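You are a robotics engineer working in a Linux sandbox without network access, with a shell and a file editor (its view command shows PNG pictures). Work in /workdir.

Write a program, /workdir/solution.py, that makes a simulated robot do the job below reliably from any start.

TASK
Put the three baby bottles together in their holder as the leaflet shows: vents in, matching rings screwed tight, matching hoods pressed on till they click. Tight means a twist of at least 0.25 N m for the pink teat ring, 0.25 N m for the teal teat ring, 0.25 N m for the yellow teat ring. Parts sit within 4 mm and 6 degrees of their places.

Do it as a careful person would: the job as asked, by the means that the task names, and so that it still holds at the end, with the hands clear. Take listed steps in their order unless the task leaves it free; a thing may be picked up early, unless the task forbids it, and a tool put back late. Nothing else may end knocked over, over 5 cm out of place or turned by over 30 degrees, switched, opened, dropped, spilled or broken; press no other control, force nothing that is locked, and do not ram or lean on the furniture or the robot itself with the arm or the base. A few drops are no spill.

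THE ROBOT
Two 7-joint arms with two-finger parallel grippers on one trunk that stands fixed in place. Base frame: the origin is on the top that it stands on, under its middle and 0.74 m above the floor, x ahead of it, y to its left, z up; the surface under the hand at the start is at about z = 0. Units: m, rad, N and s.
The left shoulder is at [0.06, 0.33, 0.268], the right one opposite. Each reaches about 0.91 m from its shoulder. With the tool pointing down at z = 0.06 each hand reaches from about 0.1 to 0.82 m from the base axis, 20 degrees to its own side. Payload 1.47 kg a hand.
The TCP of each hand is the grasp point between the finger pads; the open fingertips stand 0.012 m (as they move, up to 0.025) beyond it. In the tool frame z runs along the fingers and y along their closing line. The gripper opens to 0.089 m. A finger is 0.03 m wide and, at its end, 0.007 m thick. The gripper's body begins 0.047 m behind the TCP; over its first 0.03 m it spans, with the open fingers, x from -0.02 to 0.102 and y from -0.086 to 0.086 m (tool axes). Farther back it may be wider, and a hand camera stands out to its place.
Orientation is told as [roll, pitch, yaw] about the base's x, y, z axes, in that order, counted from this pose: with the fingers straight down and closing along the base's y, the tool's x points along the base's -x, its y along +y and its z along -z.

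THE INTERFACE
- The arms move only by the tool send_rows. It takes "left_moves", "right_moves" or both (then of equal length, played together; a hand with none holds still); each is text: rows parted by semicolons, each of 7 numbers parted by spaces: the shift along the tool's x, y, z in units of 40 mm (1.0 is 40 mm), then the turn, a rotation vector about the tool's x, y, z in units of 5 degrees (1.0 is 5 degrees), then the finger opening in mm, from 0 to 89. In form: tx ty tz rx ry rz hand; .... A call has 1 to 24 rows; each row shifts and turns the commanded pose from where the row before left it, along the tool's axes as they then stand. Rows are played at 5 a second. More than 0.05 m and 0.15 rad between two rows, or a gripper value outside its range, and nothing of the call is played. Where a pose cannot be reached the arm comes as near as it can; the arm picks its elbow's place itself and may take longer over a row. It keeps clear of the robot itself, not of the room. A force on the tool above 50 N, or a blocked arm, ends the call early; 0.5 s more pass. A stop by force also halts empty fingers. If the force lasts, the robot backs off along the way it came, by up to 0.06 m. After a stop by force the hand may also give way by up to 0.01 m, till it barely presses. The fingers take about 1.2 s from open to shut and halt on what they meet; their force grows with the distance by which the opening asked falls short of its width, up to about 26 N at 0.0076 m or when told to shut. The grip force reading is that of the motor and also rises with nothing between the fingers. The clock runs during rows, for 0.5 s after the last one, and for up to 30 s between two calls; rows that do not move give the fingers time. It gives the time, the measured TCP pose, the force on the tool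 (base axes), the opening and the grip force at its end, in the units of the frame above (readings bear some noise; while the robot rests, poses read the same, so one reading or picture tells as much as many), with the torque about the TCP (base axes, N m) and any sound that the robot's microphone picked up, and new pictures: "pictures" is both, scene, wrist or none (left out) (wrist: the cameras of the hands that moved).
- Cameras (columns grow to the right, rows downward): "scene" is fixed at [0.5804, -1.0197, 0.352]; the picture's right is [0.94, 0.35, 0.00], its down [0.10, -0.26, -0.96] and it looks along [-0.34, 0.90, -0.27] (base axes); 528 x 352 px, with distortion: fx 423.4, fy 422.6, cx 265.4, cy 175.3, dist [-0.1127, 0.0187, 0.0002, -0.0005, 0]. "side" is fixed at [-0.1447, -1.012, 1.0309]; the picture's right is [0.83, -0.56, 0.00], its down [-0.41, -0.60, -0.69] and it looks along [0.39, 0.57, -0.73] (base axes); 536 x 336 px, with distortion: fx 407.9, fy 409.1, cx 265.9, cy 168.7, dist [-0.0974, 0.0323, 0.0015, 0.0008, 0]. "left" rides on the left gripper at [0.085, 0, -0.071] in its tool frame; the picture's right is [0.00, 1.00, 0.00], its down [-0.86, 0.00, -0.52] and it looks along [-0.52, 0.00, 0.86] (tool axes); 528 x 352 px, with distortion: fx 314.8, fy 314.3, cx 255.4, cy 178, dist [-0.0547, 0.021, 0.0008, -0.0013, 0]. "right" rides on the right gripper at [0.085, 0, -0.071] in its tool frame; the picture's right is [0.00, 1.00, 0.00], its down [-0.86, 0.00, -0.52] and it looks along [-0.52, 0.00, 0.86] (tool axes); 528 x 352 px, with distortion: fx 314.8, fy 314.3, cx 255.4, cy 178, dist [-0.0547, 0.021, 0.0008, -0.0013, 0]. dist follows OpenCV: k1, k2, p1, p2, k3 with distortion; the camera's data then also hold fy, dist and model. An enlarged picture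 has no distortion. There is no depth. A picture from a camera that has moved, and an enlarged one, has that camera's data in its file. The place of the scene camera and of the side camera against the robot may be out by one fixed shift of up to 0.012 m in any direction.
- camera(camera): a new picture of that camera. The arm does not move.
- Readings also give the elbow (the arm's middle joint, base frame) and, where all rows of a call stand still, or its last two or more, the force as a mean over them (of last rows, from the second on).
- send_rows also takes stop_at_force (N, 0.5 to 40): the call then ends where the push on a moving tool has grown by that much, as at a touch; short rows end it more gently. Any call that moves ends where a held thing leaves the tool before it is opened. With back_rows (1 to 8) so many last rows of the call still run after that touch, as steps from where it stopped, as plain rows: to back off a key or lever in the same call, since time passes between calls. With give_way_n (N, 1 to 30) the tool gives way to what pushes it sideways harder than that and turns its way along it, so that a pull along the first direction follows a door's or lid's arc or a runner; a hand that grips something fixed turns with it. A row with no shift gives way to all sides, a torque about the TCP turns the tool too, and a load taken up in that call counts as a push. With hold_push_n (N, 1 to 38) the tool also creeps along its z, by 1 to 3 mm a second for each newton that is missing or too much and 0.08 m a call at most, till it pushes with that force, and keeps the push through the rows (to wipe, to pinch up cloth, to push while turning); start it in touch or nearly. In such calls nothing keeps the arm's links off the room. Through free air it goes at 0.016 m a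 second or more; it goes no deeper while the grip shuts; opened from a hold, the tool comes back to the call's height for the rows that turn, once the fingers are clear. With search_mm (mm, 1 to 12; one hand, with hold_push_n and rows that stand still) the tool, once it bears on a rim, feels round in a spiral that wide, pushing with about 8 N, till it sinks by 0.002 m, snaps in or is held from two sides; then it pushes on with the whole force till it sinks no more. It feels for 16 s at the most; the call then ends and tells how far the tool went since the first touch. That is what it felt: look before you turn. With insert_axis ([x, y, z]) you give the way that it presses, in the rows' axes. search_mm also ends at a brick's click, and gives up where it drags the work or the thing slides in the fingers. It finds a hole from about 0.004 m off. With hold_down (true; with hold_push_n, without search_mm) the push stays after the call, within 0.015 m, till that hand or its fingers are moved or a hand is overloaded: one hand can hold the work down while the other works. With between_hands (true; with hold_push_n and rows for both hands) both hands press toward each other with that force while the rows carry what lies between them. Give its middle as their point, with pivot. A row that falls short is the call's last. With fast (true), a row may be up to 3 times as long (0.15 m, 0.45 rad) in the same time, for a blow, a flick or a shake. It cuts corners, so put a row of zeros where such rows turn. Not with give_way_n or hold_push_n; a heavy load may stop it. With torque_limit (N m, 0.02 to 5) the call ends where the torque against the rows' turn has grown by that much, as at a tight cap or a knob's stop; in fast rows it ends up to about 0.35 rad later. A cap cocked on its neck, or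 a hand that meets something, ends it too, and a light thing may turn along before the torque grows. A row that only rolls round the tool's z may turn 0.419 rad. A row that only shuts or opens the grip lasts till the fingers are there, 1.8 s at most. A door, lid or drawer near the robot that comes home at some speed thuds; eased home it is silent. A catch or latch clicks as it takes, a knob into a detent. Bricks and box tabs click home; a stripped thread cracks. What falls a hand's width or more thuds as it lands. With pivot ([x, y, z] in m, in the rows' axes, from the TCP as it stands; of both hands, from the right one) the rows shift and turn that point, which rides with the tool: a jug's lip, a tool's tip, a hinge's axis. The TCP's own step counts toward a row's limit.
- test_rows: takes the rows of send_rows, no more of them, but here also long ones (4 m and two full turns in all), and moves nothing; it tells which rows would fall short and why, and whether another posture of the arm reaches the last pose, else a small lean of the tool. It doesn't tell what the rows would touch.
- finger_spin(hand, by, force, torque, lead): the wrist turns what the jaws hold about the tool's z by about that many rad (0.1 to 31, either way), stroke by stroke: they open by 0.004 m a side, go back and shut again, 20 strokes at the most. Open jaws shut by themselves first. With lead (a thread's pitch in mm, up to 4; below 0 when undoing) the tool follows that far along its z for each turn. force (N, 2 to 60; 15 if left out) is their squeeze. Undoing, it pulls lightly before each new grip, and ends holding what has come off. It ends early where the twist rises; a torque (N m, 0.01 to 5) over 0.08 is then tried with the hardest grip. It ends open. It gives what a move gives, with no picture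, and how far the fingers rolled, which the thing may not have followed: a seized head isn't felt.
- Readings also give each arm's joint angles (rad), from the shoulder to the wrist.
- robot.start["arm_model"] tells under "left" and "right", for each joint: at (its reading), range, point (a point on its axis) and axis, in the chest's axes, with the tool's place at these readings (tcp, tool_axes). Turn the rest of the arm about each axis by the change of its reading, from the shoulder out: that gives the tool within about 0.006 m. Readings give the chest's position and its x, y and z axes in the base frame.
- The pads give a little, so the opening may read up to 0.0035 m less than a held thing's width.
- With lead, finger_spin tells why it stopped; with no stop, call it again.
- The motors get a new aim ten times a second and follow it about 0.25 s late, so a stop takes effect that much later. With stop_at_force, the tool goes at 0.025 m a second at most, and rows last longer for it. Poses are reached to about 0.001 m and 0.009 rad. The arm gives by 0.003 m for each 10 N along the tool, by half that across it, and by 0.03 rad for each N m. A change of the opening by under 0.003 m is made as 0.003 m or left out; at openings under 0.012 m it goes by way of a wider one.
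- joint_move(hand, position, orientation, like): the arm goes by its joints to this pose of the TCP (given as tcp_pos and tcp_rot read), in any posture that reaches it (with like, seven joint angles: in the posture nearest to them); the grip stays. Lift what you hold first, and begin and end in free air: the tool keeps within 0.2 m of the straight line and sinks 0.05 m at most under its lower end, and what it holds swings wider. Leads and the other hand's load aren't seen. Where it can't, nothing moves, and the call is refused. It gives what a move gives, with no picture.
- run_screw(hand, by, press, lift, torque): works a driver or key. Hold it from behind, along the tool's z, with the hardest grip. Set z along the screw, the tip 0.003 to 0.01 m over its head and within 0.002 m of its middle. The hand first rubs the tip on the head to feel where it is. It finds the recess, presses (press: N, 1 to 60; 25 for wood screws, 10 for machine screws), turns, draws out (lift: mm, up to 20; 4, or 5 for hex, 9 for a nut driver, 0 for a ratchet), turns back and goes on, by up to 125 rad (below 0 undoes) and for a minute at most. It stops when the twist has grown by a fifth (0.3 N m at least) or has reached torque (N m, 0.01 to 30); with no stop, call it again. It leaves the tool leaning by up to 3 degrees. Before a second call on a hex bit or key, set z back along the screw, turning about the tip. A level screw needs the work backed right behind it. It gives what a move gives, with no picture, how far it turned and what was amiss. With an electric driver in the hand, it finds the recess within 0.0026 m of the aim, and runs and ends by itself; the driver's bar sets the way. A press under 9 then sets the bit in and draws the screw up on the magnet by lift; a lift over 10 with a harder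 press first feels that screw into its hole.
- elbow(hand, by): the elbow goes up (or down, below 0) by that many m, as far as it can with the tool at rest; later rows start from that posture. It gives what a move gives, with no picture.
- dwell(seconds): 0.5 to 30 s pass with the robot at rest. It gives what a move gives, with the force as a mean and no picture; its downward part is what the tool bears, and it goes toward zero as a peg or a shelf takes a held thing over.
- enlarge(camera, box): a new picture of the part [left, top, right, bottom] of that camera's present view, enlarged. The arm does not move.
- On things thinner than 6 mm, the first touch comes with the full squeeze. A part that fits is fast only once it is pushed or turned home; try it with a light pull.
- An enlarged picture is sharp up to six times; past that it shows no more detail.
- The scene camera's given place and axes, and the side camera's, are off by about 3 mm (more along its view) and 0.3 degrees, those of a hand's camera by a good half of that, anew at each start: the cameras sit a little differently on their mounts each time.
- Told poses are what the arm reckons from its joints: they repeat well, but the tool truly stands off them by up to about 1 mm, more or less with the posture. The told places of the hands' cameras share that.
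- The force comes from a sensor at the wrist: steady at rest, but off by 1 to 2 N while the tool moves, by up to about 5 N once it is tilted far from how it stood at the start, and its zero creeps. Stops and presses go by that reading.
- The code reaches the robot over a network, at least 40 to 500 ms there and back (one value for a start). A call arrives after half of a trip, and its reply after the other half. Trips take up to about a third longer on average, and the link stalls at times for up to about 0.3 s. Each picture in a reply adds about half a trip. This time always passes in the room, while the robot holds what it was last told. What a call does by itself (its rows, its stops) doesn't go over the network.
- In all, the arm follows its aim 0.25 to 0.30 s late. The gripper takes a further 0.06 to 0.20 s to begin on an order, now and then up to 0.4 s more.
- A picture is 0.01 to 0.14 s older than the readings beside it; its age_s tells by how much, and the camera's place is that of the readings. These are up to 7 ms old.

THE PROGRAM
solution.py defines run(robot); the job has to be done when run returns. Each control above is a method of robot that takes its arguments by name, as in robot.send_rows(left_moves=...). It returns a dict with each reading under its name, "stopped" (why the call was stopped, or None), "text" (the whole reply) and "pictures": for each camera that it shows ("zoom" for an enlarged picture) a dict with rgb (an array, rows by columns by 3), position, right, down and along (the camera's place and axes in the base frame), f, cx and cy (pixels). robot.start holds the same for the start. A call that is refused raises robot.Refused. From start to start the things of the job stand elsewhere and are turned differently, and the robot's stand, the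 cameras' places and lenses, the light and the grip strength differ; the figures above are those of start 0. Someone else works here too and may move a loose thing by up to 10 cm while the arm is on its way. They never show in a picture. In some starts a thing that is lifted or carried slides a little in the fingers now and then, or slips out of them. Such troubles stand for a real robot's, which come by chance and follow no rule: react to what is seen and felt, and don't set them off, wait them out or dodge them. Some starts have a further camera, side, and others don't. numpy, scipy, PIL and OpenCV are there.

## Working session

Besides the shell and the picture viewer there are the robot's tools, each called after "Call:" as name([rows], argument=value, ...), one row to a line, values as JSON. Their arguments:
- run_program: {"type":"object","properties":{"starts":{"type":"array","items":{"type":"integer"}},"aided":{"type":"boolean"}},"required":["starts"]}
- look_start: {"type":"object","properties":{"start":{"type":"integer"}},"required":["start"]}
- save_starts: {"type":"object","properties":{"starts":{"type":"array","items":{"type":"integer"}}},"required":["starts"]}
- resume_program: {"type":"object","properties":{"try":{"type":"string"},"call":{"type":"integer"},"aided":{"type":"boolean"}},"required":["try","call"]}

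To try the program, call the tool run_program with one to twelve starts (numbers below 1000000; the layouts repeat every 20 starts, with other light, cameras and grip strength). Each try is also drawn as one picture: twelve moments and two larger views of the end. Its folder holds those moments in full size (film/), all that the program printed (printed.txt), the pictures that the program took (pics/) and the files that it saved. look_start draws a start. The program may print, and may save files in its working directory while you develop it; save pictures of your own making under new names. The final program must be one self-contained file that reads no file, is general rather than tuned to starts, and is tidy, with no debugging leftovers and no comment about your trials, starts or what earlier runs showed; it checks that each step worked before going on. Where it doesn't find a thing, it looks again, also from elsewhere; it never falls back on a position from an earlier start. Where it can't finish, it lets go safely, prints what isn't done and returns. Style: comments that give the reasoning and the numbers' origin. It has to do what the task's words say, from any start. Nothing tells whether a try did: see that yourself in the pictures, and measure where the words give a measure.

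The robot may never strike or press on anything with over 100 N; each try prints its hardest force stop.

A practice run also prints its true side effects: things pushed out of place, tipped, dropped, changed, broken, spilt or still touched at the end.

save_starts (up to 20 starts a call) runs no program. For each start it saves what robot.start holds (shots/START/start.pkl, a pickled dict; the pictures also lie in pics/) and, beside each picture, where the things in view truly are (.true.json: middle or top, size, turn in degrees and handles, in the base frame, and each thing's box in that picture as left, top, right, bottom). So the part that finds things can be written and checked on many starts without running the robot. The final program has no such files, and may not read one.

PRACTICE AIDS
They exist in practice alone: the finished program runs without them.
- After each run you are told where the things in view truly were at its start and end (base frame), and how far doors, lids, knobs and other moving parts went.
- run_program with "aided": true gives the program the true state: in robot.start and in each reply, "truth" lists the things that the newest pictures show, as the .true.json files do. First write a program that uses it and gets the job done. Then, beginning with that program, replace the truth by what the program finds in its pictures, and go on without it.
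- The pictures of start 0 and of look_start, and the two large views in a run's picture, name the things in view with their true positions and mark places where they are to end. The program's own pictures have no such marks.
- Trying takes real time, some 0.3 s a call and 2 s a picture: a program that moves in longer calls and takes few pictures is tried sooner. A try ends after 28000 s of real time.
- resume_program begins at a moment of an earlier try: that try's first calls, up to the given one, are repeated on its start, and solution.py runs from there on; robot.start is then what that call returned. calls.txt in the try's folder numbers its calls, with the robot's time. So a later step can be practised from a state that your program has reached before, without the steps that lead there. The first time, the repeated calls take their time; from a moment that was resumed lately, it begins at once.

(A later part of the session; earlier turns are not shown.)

```bash
cd /workdir && cat src/30_things.py src/40_vision.py
```

```text
# ----------------------------------------------------------------------------- the things of the job

# What a pixel may show. OWN stands for a part's own colour, RIM for the strip round its outline.
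UNKNOWN, TABLE, PLAIN, CLEAR, OWN, RIM = range(6)
PAINT = {"pink": 6, "teal": 7, "yellow": 8, "blue": 9}
COLOURS = ("pink", "teal", "yellow")


class Shape:
    """A solid of revolution. Its z runs up its axis, from its lowest point as it is assembled.
    pieces: convex slices, each (its look, [(z, radius), ...]), measured in enlarged pictures.
    waist: (z, radius) of the band that the pads take it by.
    rests: the tilts, in degrees, at which it can lie on the table.
    seat: the height of its lowest point once it is assembled in the holder."""

    CELL, SPAN = 0.0005, 0.07

    def __init__(self, name, pieces, waist, rests, seat):
        self.name, self.waist, self.rests, self.seat = name, waist, np.radians(rests), seat
        around = heading(np.arange(32) * np.pi / 16)
        self.pieces = [(look, np.vstack([r * around + z * UP for z, r in rings])) for look, rings in pieces]
        self.profile = np.vstack([rings for _, rings in pieces])
        self.height, self.radius = self.profile.max(0)
        self.bound = np.hypot(self.height / 2, self.radius)
        # Signed distances in the half plane (z, radius), as a table.
        rows, cols = int((self.height + 2 * self.SPAN) / self.CELL), int((self.radius + self.SPAN) / self.CELL)
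        z, r = np.arange(rows) * self.CELL - self.SPAN, np.arange(cols) * self.CELL
        inside = (r < self.radius_at(z)[:, None]).astype(np.uint8)
        self.table = self.CELL * (cv2.distanceTransform(1 - inside, cv2.DIST_L2, 5)
                                  - cv2.distanceTransform(inside, cv2.DIST_L2, 5))

    def radius_at(self, z):
        return np.interp(z, *self.profile.T, left=0, right=0)

    def lowest(self, tilt):
        """Height of its lowest point over its base point."""
        return (self.profile @ [np.cos(tilt), -np.sin(tilt)]).min()

    def spheres(self):
        """Spheres (z, radius) on the axis that cover the part while it is carried."""
        z = np.linspace(0.008, self.height - 0.008, 7)
        return np.column_stack([z, np.maximum(self.radius_at(z - 0.006), self.radius_at(z + 0.006)) + 0.001])


BOTTLE = Shape("bottle", [(OWN, [(0, 0.0255), (0.003, 0.028), (0.080, 0.028)]),
                          (CLEAR, [(0.080, 0.0275), (0.093, 0.027), (0.106, 0.0215)]),
                          (CLEAR, [(0.106, 0.0215), (0.118, 0.0215)])],
               waist=(0.078, 0.028), rests=(0, 90, 180), seat=0.008)
VENT = Shape("vent", [(OWN, [(0, 0.004), (0.061, 0.004)]),
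                      (OWN, [(0.061, 0.004), (0.087, 0.0185), (0.094, 0.0185)]),
                      (OWN, [(0.094, 0.021), (0.103, 0.021)])],
             waist=(0.0985, 0.021), rests=(10, 79, 180), seat=0.032)
RING = Shape("teat ring", [(OWN, [(0, 0.0285), (0.0145, 0.0285)]),
                           (OWN, [(0.0145, 0.0258), (0.022, 0.0258), (0.0245, 0.0235)]),
                           (PLAIN, [(0.0245, 0.0185), (0.032, 0.0185), (0.043, 0.007)]),
                           (PLAIN, [(0.043, 0.006), (0.057, 0.006), (0.0605, 0.003)])],
             waist=(0.008, 0.0285), rests=(0, 90, 120), seat=0.1135)
HOOD = Shape("hood", [(OWN, [(0, 0.0288), (0.024, 0.0288), (0.047, 0.0195), (0.051, 0.015)])],
             waist=(0.013, 0.029), rests=(0, 90, 112, 180), seat=0.129)


class Part:
    """A bottle, vent, ring or hood, and where it is believed to be."""

    def __init__(self, shape, colour, base=(0, 0, 0), axis=UP):
        self.shape, self.colour, self.paint = shape, colour, PAINT[colour]
        self.base, self.axis = np.array(base, float), unit(axis)
        self.seen = False  # is its place known?
        self.fitted = False  # is it in its place on the holder?

    def __str__(self):
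        return f"{self.colour} {self.shape.name}"

    def at(self, z):
        return self.base + z * self.axis

    @property
    def middle(self):
        return self.at(self.shape.height / 2)

    @property
    def tilt(self):
        return angle_between(self.axis, UP)

    def rested(self, tilt, towards=0.0):
        """A copy that rests on the table at the origin."""
        axis = heading(towards) * np.sin(tilt) + UP * np.cos(tilt)
        return Part(self.shape, self.colour, -UP * self.shape.lowest(tilt), axis)

    def move(self, shift, spin=(0, 0, 0)):
        """Shift it, and spin it about its middle."""
        middle, self.axis = self.middle + shift, turn(spin) @ self.axis
        self.base = middle - self.axis * self.shape.height / 2

    def freedom(self):
        """How far a fit may shift and turn it: axes, and the six spreads along and about them.
        What stands flat keeps its height and stays level."""
        axes = frame_about(self.axis)
        axes = axes_from_xz(np.cross(axes[:, 1], UP), UP)
        if abs(self.axis[2]) > 0.9999:
            return axes, [0.03, 0.03, 0.0002, 1e-5, 1e-5, 1e-5]
        return axes, [0.03, 0.03, 0.003, 0.02 + 0.2 * self.axis[2] ** 2, 0.15, 0.6]

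    def pieces(self):
        axes = frame_about(self.axis)
        return [(self.paint if look == OWN else look, self.base + points @ axes.T) for look, points in self.shape.pieces]

    def distance(self, points):
        shape = self.shape
        out = norm(points - self.middle) - shape.bound
        near = out < shape.SPAN
        d = points[near] - self.base
        z = d @ self.axis
        row = np.clip((z + shape.SPAN) / shape.CELL + 0.5, 0, len(shape.table) - 1).astype(int)
        col = np.minimum(norm(d - z[:, None] * self.axis) / shape.CELL + 0.5, shape.table.shape[1] - 1)
        out[near] = np.maximum(out[near], shape.table[row, col.astype(int)])
        return out


class Fixture:
    """A white thing made of boxes that stands level. Its x runs along its length.
    BOXES: (middle, half sizes, lean about x), measured in pictures; it is searched for by the first."""

    BOXES, CORNER = (), 0.0
    paint = PLAIN

    def __init__(self, place=(0, 0), yaw=0.0):
        self.base, self.yaw = np.array([place[0], place[1], 0.0]), yaw

    def __str__(self):
        return type(self).__name__.lower()

    @property
    def middle(self):
        return self.base

    @property
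    def axes(self):
        return turn(UP * self.yaw)

    def to_world(self, points):
        return self.base + np.asarray(points, float) @ self.axes.T

    def move(self, shift, spin=(0, 0, 0)):
        self.base, self.yaw = self.base + shift * np.array([1, 1, 0]), self.yaw + spin[2]

    def freedom(self):
        return np.eye(3), [0.03, 0.03, 1e-5, 1e-5, 1e-5, 0.2]

    def boxes(self):
        axes = self.axes
        return [(self.base + axes @ middle, axes @ turn([lean, 0, 0]), np.array(half)) for middle, half, lean in self.BOXES]

    def pieces(self):
        arc = heading((np.arange(16) + 0.5) * np.pi / 8)
        signs = np.vstack([np.sign(arc) + UP, np.sign(arc) - UP])
        return [(PLAIN, middle + (signs * (half - self.CORNER * (1 - UP)) + self.CORNER * np.vstack([arc, arc])) @ axes.T)
                for middle, axes, half in self.boxes()]

    def distance(self, points):
        return np.min([box_distance(points, *box) for box in self.boxes()], 0)


class Holder(Fixture):
    BOXES, CORNER = [((0, 0, 0.016), (0.128, 0.042, 0.016), 0)], 0.01
    WELLS = (-0.086, 0.0, 0.086)
    order = None  # the colours of its wells, once the labels are read

    def well(self, colour):
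        return self.to_world([self.WELLS[self.order.index(colour)], 0, 0])


class Stand(Fixture):
    BOXES = [((0, 0, 0.101), (0.107, 0.032, 0.002), 0), ((0, 0, 0.002), (0.11, 0.042, 0.002), 0),
             ((-0.105, 0, 0.052), (0.002, 0.032, 0.05), 0), ((0.105, 0, 0.052), (0.002, 0.032, 0.05), 0)]


class Leaflet(Fixture):
    BOXES = [((0, 0, 0.002), (0.21, 0.0965, 0.002), 0), ((0, -0.003, 0.1325), (0.21, 0.002, 0.161), -0.61)]

    def wall_distance(self, points):
        """The leaflet stands with its back to a wall."""
        return self.base[0] + 0.08 - points[..., 0]


# ----------------------------------------------------------------------------- reading pictures

DISC = cv2.getStructuringElement(cv2.MORPH_ELLIPSE, (5, 5))


def classify(rgb):
    """Label each pixel. The hue bands leave some 8 degrees round what the plastics show in warm and
    in cool light. Table and white differ in 3 log G - 2 log R - log B, which the light's warmth
    hardly changes: it is about 0.5 for the green table and 0 for white."""
    smooth = cv2.GaussianBlur(rgb, (0, 0), 0.8)
    hue, sat, val = cv2.split(cv2.cvtColor(smooth.astype(np.float32) / 255, cv2.COLOR_RGB2HSV))
    labels = np.where(np.log(smooth + np.float32(4)) @ np.float32([-2, 3, -1]) > 0.24, TABLE, PLAIN).astype(np.uint8)
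    # The table's deep shadows come near yellow in warm light, so yellow has to be brighter.
    for colour, low, high, pale, dark in (("pink", 322, 368, 0.2, 0.14), ("teal", 135, 184, 0.38, 0.12),
                                          ("yellow", 28, 62, 0.58, 0.27), ("blue", 184, 230, 0.2, 0.14)):
        labels[((hue - low) % 360 < high - low) & (sat > pale) & (val > dark)] = PAINT[colour]
    return labels


def fill(image, pixels, value):
    """Paint the convex hull of some pixel places."""
    hull = cv2.convexHull(np.clip(pixels, -2e4, 2e4).astype(np.float32))
    cv2.fillConvexPoly(image, np.round(hull * 16).astype(np.int32), int(value), shift=4)


class View:
    """A picture without its distortion, labelled, and the camera that took it.
    mount: that camera's error of place and turn, in its own axes, shared by all its views."""

    def __init__(self, picture, mount):
        self.f = np.array([picture["f"], picture.get("fy", picture["f"])])
        self.centre = np.array([picture["cx"], picture["cy"]])
        self.K = np.array([[self.f[0], 0, self.centre[0]], [0, self.f[1], self.centre[1]], [0, 0, 1]])
        rgb = cv2.undistort(np.ascontiguousarray(picture["rgb"]), self.K, np.array(picture.get("dist", np.zeros(5)), float))
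        self.image, self.labels = cv2.GaussianBlur(rgb.astype(np.float32), (0, 0), 0.6), classify(rgb)
        self.size = np.array(rgb.shape[1::-1])
        told = np.column_stack([picture["right"], picture["down"], picture["along"]])
        self.told = np.array(picture["position"], float), Rotation.from_matrix(told).as_matrix()
        self.mount, self.error = mount, np.zeros(6)  # the error is the arm's own in this posture
        self.place()

    def place(self):
        error = self.mount + self.error
        self.position, self.axes = self.told[0] + self.told[1] @ error[:3], self.told[1] @ turn(error[3:])

    def project(self, points):
        local = (points - self.position) @ self.axes
        return local[..., :2] / np.maximum(local[..., 2:], 0.01) * self.f + self.centre

    def rays(self, pixels):
        flat = (pixels - self.centre) / self.f
        return np.concatenate([flat, np.ones_like(flat[..., :1])], -1) @ self.axes.T

    def on_plane(self, pixel, height):
        ray = self.rays(np.asarray(pixel, float))
        return self.position + ray * (height - self.position[2]) / min(ray[2], -0.05)

    def scale(self, point):
        """Pixels per metre at a point."""
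        return self.f[0] / max((point - self.position) @ self.axes[:, 2], 0.01)

    def hide(self, spheres, together=False):
        """Blank out what spheres (centres, radii) cover, each alone or all within one hull."""
        centres, radii = spheres
        ahead = (centres - self.position) @ self.axes[:, 2] > radii + 0.005
        sight = unit(centres[ahead] - self.position)
        a = unit(np.cross(sight, self.axes[:, 1]))
        circle = heading(np.arange(12) * np.pi / 6)
        rims = centres[ahead, None] + 1.1 * radii[ahead, None, None] * (circle @ np.stack([a, np.cross(sight, a), sight], 1))
        for rim in [rims.reshape(-1, 3)] if together and len(rims) else rims:
            fill(self.labels, self.project(rim), UNKNOWN)

    def drawing(self, thing):
        """The window round a thing, the labels that it would show there, and the share of it that
        falls inside the picture. None if it is out of view."""
        pieces = sorted(thing.pieces(), key=lambda piece: -norm(piece[1].mean(0) - self.position))
        pixels = [self.project(points) for _, points in pieces]
        rim, every = int(min(0.006 * self.scale(thing.middle), 20)) + 5, np.vstack(pixels)
        low, high = np.floor(every.min(0)) - rim, np.ceil(every.max(0)) + rim + 1
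        corner, far = np.maximum(low, 0).astype(int), np.minimum(high, self.size).astype(int)
        if (far <= corner).any():
            return None
        drawn = np.zeros((far - corner)[::-1], np.uint8)
        for (look, _), piece in zip(pieces, pixels):
            fill(drawn, piece - corner, look)
        grown = cv2.dilate(drawn, cv2.getStructuringElement(cv2.MORPH_ELLIPSE, (2 * rim + 1, 2 * rim + 1)))
        drawn[(grown > 0) & (drawn == 0)] = RIM
        return np.s_[corner[1]:far[1], corner[0]:far[0]], drawn, np.prod(far - corner) / np.prod(high - low)

    def votes(self, thing):
        """For and against a thing being there, as shares of its area. Other things may stand in
        front of it, so only the bare table, or its colour where none should be, speaks against it."""
        drawing = self.drawing(thing)
        if drawing is None:
            return np.zeros(2)
        window, drawn, share = drawing
        # Colours bleed by two pixels, so nothing that near a border counts against it.
        inner = cv2.morphologyEx(drawn, cv2.MORPH_GRADIENT, DISC) == 0
        pairs, own = drawn * 10 + self.labels[window], thing.paint
        count, clash = (np.bincount(p.ravel(), minlength=100).reshape(10, 10) for p in (pairs, pairs[inner]))
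        good, bad, area = count[own, own], clash[own, TABLE] + 2 * clash[RIM, own], count[own].sum()
        if own != PLAIN:  # a ring's teat counts as far as the ring itself shows
            good += count[PLAIN, PLAIN] * good / max(area, 1)
            bad += clash[PLAIN, own] + clash[PLAIN, TABLE] + clash[own, PLAIN] / 4
            area += count[PLAIN].sum() + count[CLEAR].sum() / 6
        return np.array([good, bad]) * share / max(area, 30)

    def outline(self, thing):
        """Points on a thing's outline: in space, in the picture, their outward normals and looks."""
        hulls = []
        for look, points in thing.pieces():
            pixels = self.project(points)
            order = cv2.convexHull(np.clip(pixels, -2e4, 2e4).astype(np.float32), returnPoints=False)[:, 0]
            step = np.roll(pixels[order], -1, 0) - pixels[order]
            hulls.append((look, points[order], pixels[order], norm(step), unit(step[:, ::-1] * [1, -1])))
        found = []
        for look, points, pixels, lengths, normals in hulls:
            ends = np.cumsum(lengths)
            along = np.linspace(0, ends[-1], int(np.clip(ends[-1] / 3, 8, 150)), endpoint=False)
            edge = np.searchsorted(ends, along, side="right")
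            back = ((ends[edge] - along) / lengths[edge])[:, None]
            sample = points[edge] * back + points[(edge + 1) % len(points)] * (1 - back)
            at = self.project(sample)
            keep = (at > 2).all(1) & (at < self.size - 3).all(1) & (look != CLEAR)
            keep &= (sample - self.position) @ self.axes[:, 2] > 0.03
            for _, _, corners, _, outward in hulls:
                if corners is not pixels:
                    keep &= (at @ outward.T - (corners * outward).sum(1)).max(1) > 1
            found.append((sample[keep], at[keep], normals[edge][keep], np.full(keep.sum(), look)))
        return [np.concatenate(column) for column in zip(*found)]

    def edges(self, thing, reach, others):
        """Search up to reach (m) across a thing's outline for the edge in the picture. Gives the
        outline's points, the directions in space across it, and how far out the edge lies (m)."""
        points, pixels, normals, looks = self.outline(thing)
        clear = ~hidden(points, self.position, others)
        points, pixels, normals, looks = points[clear], pixels[clear], normals[clear], looks[clear]
        if len(points) < 4:
            return points[:0], points[:0], np.zeros(0)
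        half = int(np.clip(reach * self.scale(thing.middle), 2, 40)) + 3
        offsets = np.arange(-half, half + 1.0)
        line = (pixels[:, None] + offsets[:, None] * normals[:, None]).astype(np.float32)
        colours = cv2.remap(self.image, line[..., 0], line[..., 1], cv2.INTER_LINEAR)
        labels = cv2.remap(self.labels, line[..., 0], line[..., 1], cv2.INTER_NEAREST)
        inside = labels == looks[:, None]
        # White against white shows no edge to speak of, so white counts against the table only.
        outside = np.where(looks[:, None] == PLAIN, labels == TABLE, ~inside & (labels != UNKNOWN))
        slope = norm(colours[:, 2:] - colours[:, :-2])
        score = slope[:, 2:-2] * (inside[:, :-6] | inside[:, 1:-5]) * (outside[:, 6:] | outside[:, 5:-1])
        score *= (labels[:, 6:] != UNKNOWN) * np.exp(-(offsets[3:-3] / half) ** 2)
        best, rows = score.argmax(1), np.arange(len(score))
        before, peak, after = (slope[rows, best + 2 + k] for k in (-1, 0, 1))
        found = offsets[best + 3] + np.clip((after - before) / np.maximum(2 * (2 * peak - before - after), 1e-3), -1, 1)
        good = score[rows, best] > 8
        across = unit(np.cross(self.rays(pixels + normals[:, ::-1] * [-1, 1]), self.rays(pixels)))
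        depth = (points - self.position) @ self.axes[:, 2]
        edge = self.position + self.rays(pixels + found[:, None] * normals) * depth[:, None]
        return points[good], across[good], np.sum((edge - points) * across, 1)[good]


def hidden(points, camera, things):
    """Which points lie behind one of the things: each line of sight is walked in safe steps."""
    covered = np.zeros(len(points), bool)
    if len(points) == 0:
        return covered
    way, middle = unit(camera - points), points.mean(0)
    for thing in things:
        offset, sight = thing.middle - middle, unit(camera - middle)
        spread = norm(points - middle).max() + (0.065 if isinstance(thing, Part) else 0.3)
        if norm(offset - sight * max(offset @ sight, 0)) < spread:
            walked = np.full(len(points), 0.002)
            for _ in range(8):
                gap = thing.distance(points + way * walked[:, None])
                covered |= gap < 0.0005
                walked += np.maximum(1.3 * gap, 0.004)
    return covered


def evidence(views, thing):
    """How many views' worth of a thing is seen where it is supposed to be, less what speaks
    against it, and how one-sided that is (1: nothing against it, -1: nothing for it)."""
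    good, bad = np.sum([view.votes(thing) for view in views], 0)
    return good - bad, (good - bad) / (good + bad + 0.02)


def fit(views, things, others=(), reaches=(0.012, 0.007, 0.004, 0.003), calibrate=False):
    """Move things till their outlines lie on the edges in the views (Gauss-Newton, with outliers
    weighed down). With calibrate, the cameras' errors are unknowns too, with the specified
    spreads: 1.7 mm and 0.17 degrees for a mount, and under 1 mm for the arm in each posture."""
    mounts = list({id(view.mount): view.mount for view in views}.values())
    blocks = things + (views + mounts if calibrate else [])
    slot = {id(block): np.s_[6 * i:6 * i + 6] for i, block in enumerate(blocks)}
    prior, moved = np.zeros((6 * len(blocks),) * 2), np.zeros(6 * len(blocks))
    for block in blocks:
        if isinstance(block, View):
            axes, spread = np.eye(3), [0.0005] * 3 + [0.001] * 3
        elif isinstance(block, np.ndarray):
            axes, spread = np.eye(3), [0.0015] * 3 + [0.003] * 3
        else:
            axes, spread = block.freedom()
        both = np.kron(np.eye(2), axes)
        prior[slot[id(block)], slot[id(block)]] = both / np.square(spread) @ both.T
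    for reach in reaches:
        normal, pull = prior.copy(), -prior @ moved
        for view in views:
            for thing in things:
                points, across, offset = view.edges(thing, reach, [o for o in (*things, *others) if o is not thing])
                if len(points) < 4:
                    continue
                J = np.zeros((len(points), len(moved)))
                J[:, slot[id(thing)]] = np.hstack([across, np.cross(points - thing.middle, across)])
                if calibrate:
                    lever = np.cross(points - view.position, across)
                    J[:, slot[id(view)]] = J[:, slot[id(view.mount)]] = -np.hstack([across @ view.axes, lever @ view.axes])
                # An edge is good to half a pixel, the shapes to 0.3 mm; neighbours err alike.
                noise = np.hypot(0.5 / view.scale(thing.middle), 0.0003)
                weight = min(0.4, 25 / len(points)) / (noise ** 2 * (1 + (offset / max(reach / 3, noise)) ** 2) ** 2)
                normal += J.T @ (J * weight[:, None])
                pull += J.T @ (weight * offset)
        step = np.linalg.solve(normal, pull)
        moved += step
        for block in blocks:
            change = step[slot[id(block)]]
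            if isinstance(block, View):
                block.error += change
            elif isinstance(block, np.ndarray):
                block += change
            else:
                block.move(change[:3], change[3:])
        for view in views:
            view.place()


def find_fixture(views, kind, yaws, others=()):
    """The best place for a white thing, or None. The views are laid onto the plane of its first
    box's top, where that face is white in all of them and has table round it in at least one."""
    cell, corner, size = 0.004, np.array([-0.15, -0.8]), (270, 400)
    (_, _, z), half, _ = kind.BOXES[0]
    white, seen, table = np.zeros((3, *size[::-1]), np.float32)
    for view in views:
        plane = np.column_stack([(cell, 0, 0), (0, cell, 0), np.append(corner, z + half[2]) - view.position])
        to_picture = view.K @ view.axes.T @ plane
        labels = cv2.warpPerspective(view.labels, to_picture, size, flags=cv2.INTER_NEAREST | cv2.WARP_INVERSE_MAP)
        labels[np.arange(size[0]) * to_picture[2, 0] + np.arange(size[1])[:, None] * to_picture[2, 1] < -to_picture[2, 2]] = UNKNOWN
        white += (labels == PLAIN) - 2.0 * (labels == TABLE)
        seen += labels != UNKNOWN
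        table = np.maximum(table, labels == TABLE)
    white /= np.maximum(seen, 1)
    grid = np.stack(np.meshgrid(*[np.arange(-62, 63) * cell] * 2), -1)
    scores = []
    for yaw in yaws:
        out = (np.abs(grid @ turn(UP * yaw)[:2, :2]) - half[:2]).max(-1)
        face, strip = np.float32(out < 0), np.float32((out > 0.002) & (out < 0.016))
        scores.append(cv2.filter2D(white, -1, face / face.sum()) + cv2.filter2D(table, -1, strip / strip.sum()))
    scores, tried = np.array(scores), []
    for _ in range(4):
        k, row, col = np.unravel_index(scores.argmax(), scores.shape)
        scores[:, max(row - 12, 0):row + 13, max(col - 12, 0):col + 13] = -9
        guess = kind(corner + cell * np.array([col, row]), yaws[k])
        if all(norm(guess.base - o.base) > 0.07 for o in others if isinstance(o, Fixture)):
            fit(views, [guess], others)
            tried.append((edge_support(views, guess, others), guess))
    support, best = max(tried, key=lambda pair: pair[0], default=(0, None))
    return best, sorted([round(t[0],2) for t in tried])[::-1]


def edge_support(views, thing, others=()):
    """The share of a thing's outline along which the views show its edge."""
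    near = sum((np.abs(view.edges(thing, 0.004, others)[2]) < 1.2 / view.scale(thing.middle) + 0.001).sum() for view in views)
    return near / (sum(len(view.outline(thing)[0]) for view in views) + 40)


def read_labels(views, holder):
    """The colours of the holder's wells from the labels on its side, or None if they don't show."""
    shown = np.zeros((3, 3))
    patch = np.stack(np.meshgrid(np.linspace(-0.012, 0.012, 5), [0], np.linspace(0.012, 0.02, 3)), -1).reshape(-1, 3)
    for view, side, well in itertools.product(views, (-1, 1), range(3)):
        points = holder.to_world(patch + [holder.WELLS[well], side * holder.BOXES[0][1][1], 0])
        facing = unit(view.position - points[0]) @ holder.axes[:, 1] * side
        pixels = view.project(points).round().astype(int)
        if facing > 0.15 and (pixels >= 0).all() and (pixels < view.size).all():
            labels = view.labels[pixels[:, 1], pixels[:, 0]]
            shown[well] += [facing * np.mean(labels == PAINT[colour]) for colour in COLOURS]
    ranked = sorted(itertools.permutations(range(3)), key=lambda order: -shown[range(3), order].sum())
    best, second = (shown[range(3), order].sum() for order in ranked[:2])
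    return [COLOURS[i] for i in ranked[0]] if best - second > 0.3 and best > 1.3 * second else None


def find_parts(views, wanted, others):
    """Look for loose parts. Each blob of their colour that none of the other things explains is
    matched with each way that they can rest, and the best matches are fitted in all views.
    Gives a placed copy for each part that is found."""
    found = []
    for paint in {part.paint for part in wanted}:
        kinds = list({part.shape: part for part in wanted if part.paint == paint}.values())
        blobs, candidates = [], []
        for view in views:
            count, index, stats, centres = cv2.connectedComponentsWithStats(np.uint8(view.labels == paint))
            for i in range(1, count):
                spot = view.on_plane(centres[i], 0.025)
                area = stats[i, cv2.CC_STAT_AREA] / view.scale(spot) ** 2
                if area > 2.5e-4 and norm(spot[:2]) < 1.0:  # a quarter of a vent seen end-on
                    blobs.append((area, view, index == i, centres[i]))
        for _, view, blob, centre in sorted(blobs, key=lambda blob: -blob[0]):
            known = [t for t in others if t.paint == paint] + [c for _, sure, c in candidates if sure > 0.8]
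            if not any(covers(view, thing, blob) for thing in known):
                guesses = sorted(blob_guesses(view, centre, kinds), key=lambda guess: -np.subtract(*view.votes(guess)))
                for guess in sorted(guesses[:8], key=lambda guess: -evidence(views, guess)[0])[:2]:
                    fit(views, [guess], others)
                    candidates.append((*evidence(views, guess), guess))
        missing = [part.shape for part in wanted if part.paint == paint]
        for amount, sure, guess in sorted(candidates, key=lambda candidate: -candidate[0]):
            apart = all(t.distance(np.array([guess.at(guess.shape.waist[0])]))[0] > 0.008 for t in (*found, *others))
            if amount > 0.4 and sure > 0.55 and apart and guess.shape in missing:
                missing.remove(guess.shape)
                guess.dbg = amount, sure
                found.append(guess)
    return found


def covers(view, thing, blob):
    drawing = view.drawing(thing)
    return drawing is not None and blob[drawing[0]][drawing[1] > 0].sum() > 0.8 * blob.sum()


def blob_guesses(view, centre, kinds):
    """Each resting pose of each kind of part, placed so that its colour's middle shows at a pixel."""
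    for kind in kinds:
        for tilt in kind.shape.rests:
            for towards in np.arange(0, 2 * np.pi, np.pi / 8 if 0.5 < tilt < 3 else 7):
                guess = kind.rested(tilt, towards)
                guess.move(view.on_plane(centre, guess.middle[2]) - guess.middle)
                drawing = view.drawing(guess)
                rows, cols = np.nonzero(drawing[1] == guess.paint) if drawing else ((), ())
                if len(rows):
                    drawn = [cols.mean() + drawing[0][1].start, rows.mean() + drawing[0][0].start]
                    guess.move(view.on_plane(centre, guess.middle[2]) - view.on_plane(drawn, guess.middle[2]))
                    yield guess
```

```bash
cd /workdir && cat src/50_motion.py && cat tools/ev.py tools/ds.py tools/fake.py tools/x_survey.py
```

```text
# ----------------------------------------------------------------------------- moving


class Trouble(Exception):
    """A step did not work; whoever catches this looks again and tries anew."""


class Scene:
    """What the arms have to keep clear of."""

    # The clamp and pole between the arms, triangulated from pictures, and ample room for the head
    # on top of the pole: (middle, half sizes, lean about y).
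    MAST = [((0, 0, 0.04), (0.052, 0.052, 0.05), 0), ((-0.028, 0, 0.10), (0.105, 0.03, 0.025), 0),
            ((-0.095, 0, 0.46), (0.02, 0.02, 0.38), -0.253), ((-0.13, 0, 0.98), (0.20, 0.11, 0.24), 0)]
    # Until the leaflet is found, the far side of the table counts as taken up to above its height.
    UNSEEN = [((0.85, 0, 0), (0.27, 1, 0.29), 0), ((0.85, 0, 0), (0.37, 1, 0.19), 0)]

    def __init__(self):
        self.parts = []
        self.holder = self.stand = self.leaflet = None

    def things(self):
        return self.parts + [f for f in (self.holder, self.stand, self.leaflet) if f]

    def distance(self, points, skip=()):
        """From each point to the nearest thing, up to 0.15 m; the table itself is not counted."""
        out = np.full(points.shape[:-1], 0.15)
        for middle, half, lean in self.MAST + ([] if self.leaflet else self.UNSEEN):
            out = np.minimum(out, box_distance(points, middle, turn([0, lean, 0]), half))
        if self.leaflet:
            out = np.minimum(out, self.leaflet.wall_distance(points))
        low = points[..., 2] < 0.36
        for thing in self.things():
            if thing not in skip:
                out[low] = np.minimum(out[low], thing.distance(points[low]))
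        return out


def sphere_gaps(a, ra, b, rb):
    """Least gap between two sets of spheres, for each of the leading index's cases."""
    a, b = a.astype(np.float32), b.astype(np.float32)
    square = (a * a).sum(-1)[..., None] + (b * b).sum(-1)[..., None, :] - 2 * a @ np.swapaxes(b, -1, -2)
    return (np.sqrt(np.maximum(square, 0)) - (ra[:, None] + rb).astype(np.float32)).min((-1, -2))


class Mover:
    """The robot's two arms: where they are, what they hold, and how to move them safely."""

    THING_GAP, ROBOT_GAP = 0.025, 0.025  # kept on the way from one place to the next
    TRAVEL_HEIGHT = 0.14  # above any loose part, even one that someone has moved meanwhile

    def __init__(self, robot, scene):
        self.robot, self.scene, self.state = robot, scene, robot.start
        chest = np.array(robot.start["chest position"])
        self.arms = {h: Arm(robot.start["arm_model"][h], chest) for h in HANDS}
        self.aim = {h: self.pose(h) for h in HANDS}  # the commanded pose, which rows start from
        self.asked = {h: self.opening(h) for h in HANDS}  # the commanded opening
        self.load = {h: None for h in HANDS}  # the part in the hand, placed in the tool's frame
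        self.random = np.random.default_rng(0)

    # --- readings

    def pose(self, hand):
        R = Rotation.from_euler("xyz", self.state[hand + "_tcp_rot"]).as_matrix() @ TOOL_DOWN
        return np.array(self.state[hand + "_tcp_pos"]), R

    def joints(self, hand):
        return np.array(self.state[hand + "_joint angles"])

    def opening(self, hand):
        return self.state[hand + "_opening"]

    def force(self, hand):
        return np.array(self.state[hand + "_wrist_force"])

    def call(self, name, **arguments):
        self.state = getattr(self.robot, name)(**arguments)
        return self.state

    # --- clearances

    def tool_spheres(self, opening, load=None):
        spheres = hand_spheres(opening)[0]
        if load:
            spheres = np.vstack([spheres] + [[*load.at(z), r] for z, r in load.shape.spheres()])
        return spheres

    def body(self, hand):
        """The spheres of an arm as it stands."""
        centres, radii = self.arms[hand].spheres(self.joints(hand), self.tool_spheres(self.opening(hand), self.load[hand]))
        return centres[0], radii

    def robot_gap(self, hand, centres, radii, beside=None):
        """Least gap to the arm's own earlier links and to the other arm (or the spheres given for it)."""
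        link = np.append(self.arms[hand].link, np.full(len(radii) - len(ARM_SPHERES), 8))
        gap = sphere_gaps(centres, radii, *(beside or self.body(other(hand))))
        # The spheres are some 5 mm fatter than the links, which shows where the arm folds up.
        for late, early in ((link >= 5, link <= 2), (link == 8, (link == 3) | (link == 4))):
            gap = np.minimum(gap, 0.012 + sphere_gaps(centres[:, late], radii[late], centres[:, early], radii[early]))
        return gap

    def gaps(self, hand, q, spheres, skip=(), beside=None):
        """For each posture: least gap to the things, to the table and to the robot."""
        centres, radii = self.arms[hand].spheres(q, spheres)
        moving = np.append(self.arms[hand].link >= 2, np.ones(len(spheres), bool))
        things = (self.scene.distance(centres[:, moving], skip) - radii[moving]).min(1)
        table = (centres[:, moving, 2] - radii[moving]).min(1)
        return things, table, self.robot_gap(hand, centres, radii, beside)

    def slack(self, hand, q, spheres=None):
        """By how much each posture is clear enough for travelling."""
        if spheres is None:
            spheres = self.tool_spheres(self.opening(hand), self.load[hand])
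        things, table, robot = self.gaps(hand, q, spheres, self.carried())
        return np.minimum.reduce([things - self.THING_GAP, (table - self.TRAVEL_HEIGHT) / 3, robot - self.ROBOT_GAP])

    def carried(self):
        return [load.part for load in self.load.values() if load]

    # --- travelling by the joints

    def route(self, hand, goal):
        """Postures that lead to the goal in straight joint moves (a two-tree random search), or None."""
        start = self.joints(hand)
        at_ends = self.slack(hand, np.array([start, goal]))

        def between(a, b):
            return a + (b - a) * np.linspace(0, 1, int(np.abs(b - a).max() / 0.04) + 2)[:, None]

        def fine(q):
            # An end may itself be tight; the demand then grows with the distance from it.
            allowed = [s - 0.003 + 0.02 * np.abs(q - e).max(1) for s, e in zip(at_ends, (start, goal))]
            return self.slack(hand, q) >= np.minimum(0, np.minimum(*allowed))

        def grow(tree, towards):
            near = int(np.argmin(norm((np.array([q for q, _ in tree]) - towards) * JOINT_WEIGHTS)))
            line = between(tree[near][0], towards)
            good = fine(line)
            steps = len(line) - 1 if good.all() else np.argmin(good) - 3
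            if steps > 0:
                tree.append((line[steps], near))
            return good.all()

        def branch(tree):
            path, i = [], len(tree) - 1
            while i is not None:
                path.append(tree[i][0])
                i = tree[i][1]
            return path

        trees = [(start, None)], [(goal, None)]
        joined = grow(trees[0], goal)
        for attempt in range(500):
            if joined:
                break
            a, b = trees[attempt % 2], trees[1 - attempt % 2]
            # The tight spots are at the ends, so half of the samples lie round one of them.
            sample = start + (goal - start) * np.clip(self.random.uniform(-0.5, 1.5, 1 + 6 * (attempt % 3 == 0)), 0, 1)
            sample += self.random.normal(size=7) * [1, 1, 0.4, 1, 0.6, 1, 1] * min(0.25 + attempt / 150, 0.8)
            sample[1] -= 0.3  # leaning back draws the hand in and up
            limits = self.arms[hand].limits
            grow(a, np.clip(sample, limits[:, 0] + 0.2, limits[:, 1] - 0.15))
            joined = grow(b, a[-1][0])
        if not joined:
            return None
        path = branch(trees[0])[::-1] + branch(trees[1])[1:] if len(trees[1]) > 1 else branch(trees[0])[::-1]
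        if norm(path[-1] - goal) > 1e-9:
            path.append(goal)
        short = [0]
        while short[-1] < len(path) - 1:
            short.append(next(j for j in range(len(path) - 1, short[-1], -1)
                              if j == short[-1] + 1 or fine(between(path[short[-1]], path[j])).all()))
        return [path[i] for i in short]

    def legs(self, hand, a, b):
        """Split a joint move till each leg is one that joint_move takes directly: the tool within
        0.2 m of its chord and at most 0.05 m under its lower end (with a quarter in reserve)."""
        p = self.arms[hand].pose(a + (b - a) * np.linspace(0, 1, 11)[:, None])[0]
        chord = p[0] + (p[-1] - p[0]) * np.linspace(0, 1, 11)[:, None]
        if norm(p - chord).max() < 0.15 and p[:, 2].min() > min(p[0, 2], p[-1, 2]) - 0.035:
            return [b]
        return self.legs(hand, a, (a + b) / 2) + self.legs(hand, (a + b) / 2, b)

    def travel(self, hand, goal):
        """Go to a posture along a checked route."""
        path = self.route(hand, goal)
        if path is None:
            raise Trouble(f"no clear way for the {hand} arm")
        for a, b in zip(path, path[1:]):
            for q in self.legs(hand, a, b):
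                p, R = self.arms[hand].pose(q)
                try:
                    self.call("joint_move", hand=hand, position=p.tolist(), like=q.tolist(),
                              orientation=Rotation.from_matrix(R @ TOOL_DOWN).as_euler("xyz").tolist())
                except self.robot.Refused as refusal:
                    raise Trouble(f"the {hand} arm's move was refused: {refusal}")
                self.aim[hand] = self.pose(hand) if self.state["stopped"] else (p, R)
                if self.state["stopped"] or np.abs(self.joints(hand) - q).max() > 0.5:
                    raise Trouble(f"the {hand} arm did not get there: {self.state['stopped']}")

    def park_postures(self, hand):
        """Out to the side with the tool down, turned less or more to the back."""
        arm = self.arms[hand]
        wrist = np.clip(self.joints(hand)[6], -2.5, 2.5)
        return np.array([[arm.side * arm.axes[0, 2] * swing, -0.35, 0, 2.05, 0, 1.44, wrist] for swing in (1.35, 1.9, 2.5)])

    def park(self, hand, choice=0):
        goal = self.park_postures(hand)[choice]
        if np.abs(self.joints(hand) - goal).max() > 0.2:
            self.travel(hand, goal)

    # --- straight moves by rows

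    def rows(self, hand, p=None, R=None, step=0.04, turn_step=0.13, least=1, **options):
        """Move the tool straight to (p, R). Gives why the call stopped, or None."""
        p0, R0 = self.aim[hand]
        p, R = p0 if p is None else p, R0 if R is None else R
        return self.play(hand, p - p0, turn_between(R0, R), step, turn_step, least, **options)

    def play(self, hand, shift, spin, step=0.04, turn_step=0.13, least=1, **options):
        """Shift (base axes) and spin (tool axes) the tool at an even pace."""
        count = int(max(least, np.ceil(norm(shift) / step), np.ceil(norm(spin) / turn_step)))
        for first in range(0, count, 24):
            p, R = self.aim[hand]
            lines = []
            for _ in range(min(24, count - first)):
                numbers = [*(R.T @ shift / count / 0.04), *(np.degrees(spin) / count / 5), self.asked[hand] * 1000]
                lines.append(" ".join(f"{n:.5f}" for n in numbers))
                p, R = p + shift / count, R @ turn(spin / count)
            self.call("send_rows", **{hand + "_moves": ";".join(lines)}, **options)
            # After a stop or a held push, the robot's aim is about where the tool is.
            self.aim[hand] = self.pose(hand) if self.state["stopped"] or "hold_push_n" in options else (p, R)
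            if self.state["stopped"]:
                return self.state["stopped"]

    def arrived(self, hand, within=0.003):
        p, R = self.pose(hand)
        return norm(p - self.aim[hand][0]) < within and norm(turn_between(R, self.aim[hand][1])) < 0.04

    def slide(self, hand, p=None, R=None, within=0.003, **options):
        """A straight move that has to get there. Rows that the robot can't follow end short silently."""
        p, R = self.aim[hand][0] if p is None else p, self.aim[hand][1] if R is None else R
        for _ in range(3):  # after a push the aim is known only to a few mm, which a second go makes up
            stopped = self.rows(hand, p, R, **options)
            if not stopped and self.arrived(hand, within):
                return
            self.aim[hand] = self.pose(hand)
            if stopped or norm(self.pose(hand)[0] - p) > 0.02:
                break
        raise Trouble(f"the {hand} hand did not get there: {stopped or 'out of reach'}")

    def grip(self, hand, opening):
        self.asked[hand] = min(opening, FULLY_OPEN)
        self.rows(hand)


JOINT_WEIGHTS = np.array([1.5, 1.5, 1.0, 1.0, 0.6, 0.6, 0.35])  # how much of the arm each joint swings


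def camera_poses(place, along, rolls):
    """Tool poses that put the hand camera at a place, looking along a direction. At roll 0 the
    picture's bottom, where the fingers show, is its far side."""
    along = unit(along)
    right = unit(np.cross(UP, along))
    right = right * np.cos(rolls)[:, None] + np.cross(along, right) * np.sin(rolls)[:, None]
    R = axes_from_xz(right, np.broadcast_to(along, right.shape)) @ CAMERA_AXES.T
    return place - R @ CAMERA_AT, R


"offline evaluation of the survey perception"
import sys,time; sys.path.insert(0,'/workdir/tools'); sys.path.insert(0,'/workdir')
import ds, solution as S
from solution import *
from fake import Fake
np.set_printoptions(precision=1,suppress=True,linewidth=200)
def load(s,tags=('survey',)):
    m=Mover(Fake(s,vars(S)),Scene()); mounts={h:np.zeros(6) for h in HANDS}; V=[]
    for v in ds.views(s):
        if v['tag'] not in tags: continue
        m.state=v['state']; w=View(v['pic'],mounts[v['hand']]); h=v['hand']
        p,R=m.pose(h); sp=hand_spheres(m.opening(h))[0]
        for side in(-1,1):
            f=sp[(sp[:,1]*side>0.02)&(sp[:,2]>-.058)]; w.hide((p+f[:,:3]@R.T,f[:,3]+.001),True)
        w.hide(m.body(other(h))); c,r=m.body(h); w.hide((c[:len(ARM_SPHERES)-4],r[:len(ARM_SPHERES)-4])); V.append(w)
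    return V,mounts
def show(V,things,name,cols=3):
    pal=np.array([(0,0,0),(60,110,60),(200,200,200),(0,0,0),(0,0,0),(0,0,0),(255,100,160),(0,200,180),(255,210,0),(80,150,255)],np.uint8); ims=[]
    for v in V:
        im=(v.image*.6+pal[v.labels]*.4).astype(np.uint8)
        for t in things:
            for u in v.outline(t)[1].round().astype(int): im[u[1],u[0]]=(255,0,0)
        ims.append(im)
    while len(ims)%cols: ims.append(ims[0]*0)
    cv2.imwrite(name,np.vstack([np.hstack(ims[i:i+cols]) for i in range(0,len(ims),cols)])[...,::-1])
def err(t,T):
    nm={'holder':'bottle holder','stand':'vent stand','leaflet':'leaflet'}.get(str(t)) or ('vent tube' if t.shape is VENT else str(t).replace('hood','bottle hood'))
    u=min((u for u in T if u['name']==nm),key=lambda u:norm(np.array(u['centre'])-t.middle)); e=(t.middle-u['centre'])*1000
    if isinstance(t,Fixture): e[2]=(np.degrees(t.yaw)-u['yaw']+90)%180-90
    return e,u
if __name__=='__main__':
  E=[]
  for s in map(int,sys.argv[1:]):
    V,mounts=load(s); T=ds.truth(s); t0=time.time(); o='%2d'%s; F=[]
    for kind,yaws in((Leaflet,np.radians(np.arange(-112,-66,4))),(Holder,np.radians(np.arange(0,180,4))),(Stand,np.radians(np.arange(0,180,4)))):
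        f,sup=find_fixture(V,kind,yaws,F); F.append(f); o+=' %s %s %s'%(str(f)[0],err(f,T)[0],' '.join(map(str,sup[:2])))
    t1=time.time()
    for v in V:
        for _,P in F[0].pieces(): fill(v.labels,v.project(P),UNKNOWN)
    want=[Part(sh,c) for c in COLOURS for sh in(BOTTLE,RING,HOOD)]+[Part(VENT,'blue') for _ in range(3)]
    P=find_parts(V,want,F); t2=time.time()
    e0=np.array([err(p,T)[0] for p in P])
    fit(V,P+F[1:],F[:1],reaches=(.005,.003,.003),calibrate=True)
    e1=np.array([err(p,T)[0] for p in P]); E.append(e1[[p.shape is not VENT for p in P]])
    print(o,''.join(c[0] for c in read_labels(V,F[1]) or '?'),'n',len(P),'min %.2f %.2f'%tuple(np.min([p.dbg for p in P],0)),'rms %.1f>%.1f max %.1f'%(np.sqrt((e0**2).sum(1).mean()),np.sqrt((e1**2).sum(1).mean()),norm(e1).max()),'t %.0f %.0f %.0f'%(t1-t0,t2-t1,time.time()-t2),flush=True)
    for p in P:
        e,u=err(p,T)
        if norm(e)>4 or abs(np.degrees(p.tilt)-u['tilt'])>4: print('    ',p,e,np.degrees(p.tilt).round(),u['tilt'],np.round(p.dbg,2).tolist())
    show(V,P+F,f'/workdir/out/ev{s}.png')
  E=np.vstack(E); print('mean',E.mean(0).round(2).tolist(),'sd',E.std(0).round(2).tolist())
import pickle,numpy as np,cv2,sys
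sys.path.insert(0,'/workdir/tools')
def views(s): return pickle.load(open(f'/workdir/data/v{s}.pkl','rb'))
def truth(s):
    T={}
    for v in views(s):
        for t in v['truth']: T[t['name']+str(t['centre'])]=t
    from lay import things
    for t in things(s):
        if not any(u['name']==t['name'] and np.linalg.norm(np.array(u['centre'])-t['centre'])<.01 for u in T.values()): T[t['name']+str(t['centre'])]=t
    return list(T.values())
def und(p):
    K=np.array([[p['f'],0,p['cx']],[0,p.get('fy',p['f']),p['cy']],[0,0,1]])
    return cv2.undistort(p['rgb'],K,np.array(p.get('dist',[0]*5),float)),K,np.array([p['right'],p['down'],p['along']]),np.array(p['position'])
def proj(P,K,R,c):
    u=(np.asarray(P)-c)@R.T@K.T; return u[...,:2]/u[...,2:]
"kinematic stand-in for the robot: no pictures, no physics"
import pickle,numpy as np,time
from scipy.spatial.transform import Rotation
class Fake:
    class Refused(Exception): pass
    def __init__(s,n,G):
        s.start=pickle.load(open(f'/workdir/shots/{n}/start.pkl','rb')); s.st={k:v for k,v in s.start.items() if k!='pictures'}; s.G=G; s.n=0
        s.arms={h:G['Arm'](s.start['arm_model'][h],np.array(s.start['chest position'])) for h in('left','right')}
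    def set(s,h,q):
        p,R=s.arms[h].pose(np.array(q)); s.st=dict(s.st); s.st[h+'_joint angles']=list(q); s.st[h+'_tcp_pos']=p.tolist(); s.st[h+'_tcp_rot']=Rotation.from_matrix(R@s.G['TOOL_DOWN']).as_euler('xyz').tolist(); s.n+=1; return s.st
    def joint_move(s,hand,position,orientation,like): return s.set(hand,like)
    def camera(s,camera): return dict(pictures={camera:None},truth=[dict(name='vent stand',centre=[.42,.15,.05],yaw=-90)])
import pickle, time
SURVEY = [((0.22, 0.50, 0.50), 0, 20), ((0.42, 0.52, 0.48), 180, 28), ((0.48, 0.33, 0.50), -90, 15), ((0.42, 0.14, 0.48), 180, 28), ((0.20, 0.12, 0.50), 0, 22)]
def run(robot):
    scene=Scene(); m=Mover(robot,scene); out=[]
    def shot(h,tag):
        d=robot.camera(camera=h); out.append(dict(tag=tag,hand=h,pic=d['pictures'][h],state={k:v for k,v in m.state.items() if k not in('pictures','text')},truth=d.get('truth')))
    def look(h,c,al,rolls):
        p,R=camera_poses(np.array(c),al,np.array(rolls)); A=m.arms[h]
        Q,i=A.solve(p,R,swivels=(0,.6,-.6)); s=m.slack(h,Q)
        cost=norm((Q-m.joints(h))*JOINT_WEIGHTS)+np.abs(Q[:,2])+3*np.abs(np.array(rolls)[i])+100*(s<0)
        if not len(Q) or cost.min()>100: print('no look',h,c); return False
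        t=m.state['t']; q0=m.joints(h)
        m.travel(h,Q[np.argmin(cost)]); return True
    m.park('left'); m.park('right')
    for h in ('right','left'):
        sd=m.arms[h].side
        for c,az,tilt in SURVEY:
            az=np.radians(az)*sd; tilt=np.radians(tilt)
            if look(h,np.array(c)*[1,sd,1],heading(az)*np.sin(tilt)-UP*np.cos(tilt),[0,.3,-.3,.6,-.6]): shot(h,'survey')
        if h=='right': m.park(h)
    st=[t for o in out for t in o['truth'] if t['name']=='vent stand'][0]; c=np.array(st['centre'])
    for az in (0,180,-90):
        a=np.radians(st['yaw']+90+az); al=heading(a)*np.sin(.75)-UP*np.cos(.75)
        if look('left',c-al*.36,al,[0,.3,-.3,.6,-.6,3.14]): shot('left','stand')
    pickle.dump(out,open('views.pkl','wb'))
```

```bash
cd /workdir && cat tools/build.sh && tools/build.sh && time python3 tools/ev.py 0 4 12
```

```text
#!/bin/bash
cd /workdir; cat src/[0-9]*.py "$@" > solution.py
 0 l [-7.  -0.3 -0.2] 0.46 0.2 h [ 0.9 -0.4  0.2] 0.86 0.42 s [ 0.9  0.2 -0.8] 0.77 0.39 ? n 12 min 1.46 0.78 rms 4.0>4.6 max 15.7 t 1 3 1
     yellow hood [-0.5  0.5 -0.5] 97.0 0 [2.63, 0.81]
     pink hood [ -2.4   3.1 -15.2] 98.0 0 [2.13, 0.86]
 4 l [-1.3  0.3 -0.9] 0.4 0.17 h [0.6 0.  1. ] 0.57 0.44 s [-0.3  0.3 -0.1] 0.79 0.05 ? n 12 min 1.34 0.73 rms 2.2>1.2 max 2.2 t 1 4 1
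12 l [-1.3  0.3  0.7] 0.31 0.19 h [ 1.1 -1.5  0.7] 0.57 0.24 s [ 0.3 -0.8 -0.1] 0.69 0.03 pty n 12 min 1.32 0.65 rms 3.6>2.2 max 5.7 t 1 4 1
     pink teat ring [ 5.4  1.7 -0.8] 0.0 0 [1.32, 0.96]
mean [0.35, 0.06, -0.97] sd [1.26, 0.88, 2.82]
real	0m18.473s
user	0m20.603s
sys	0m0.170s
```

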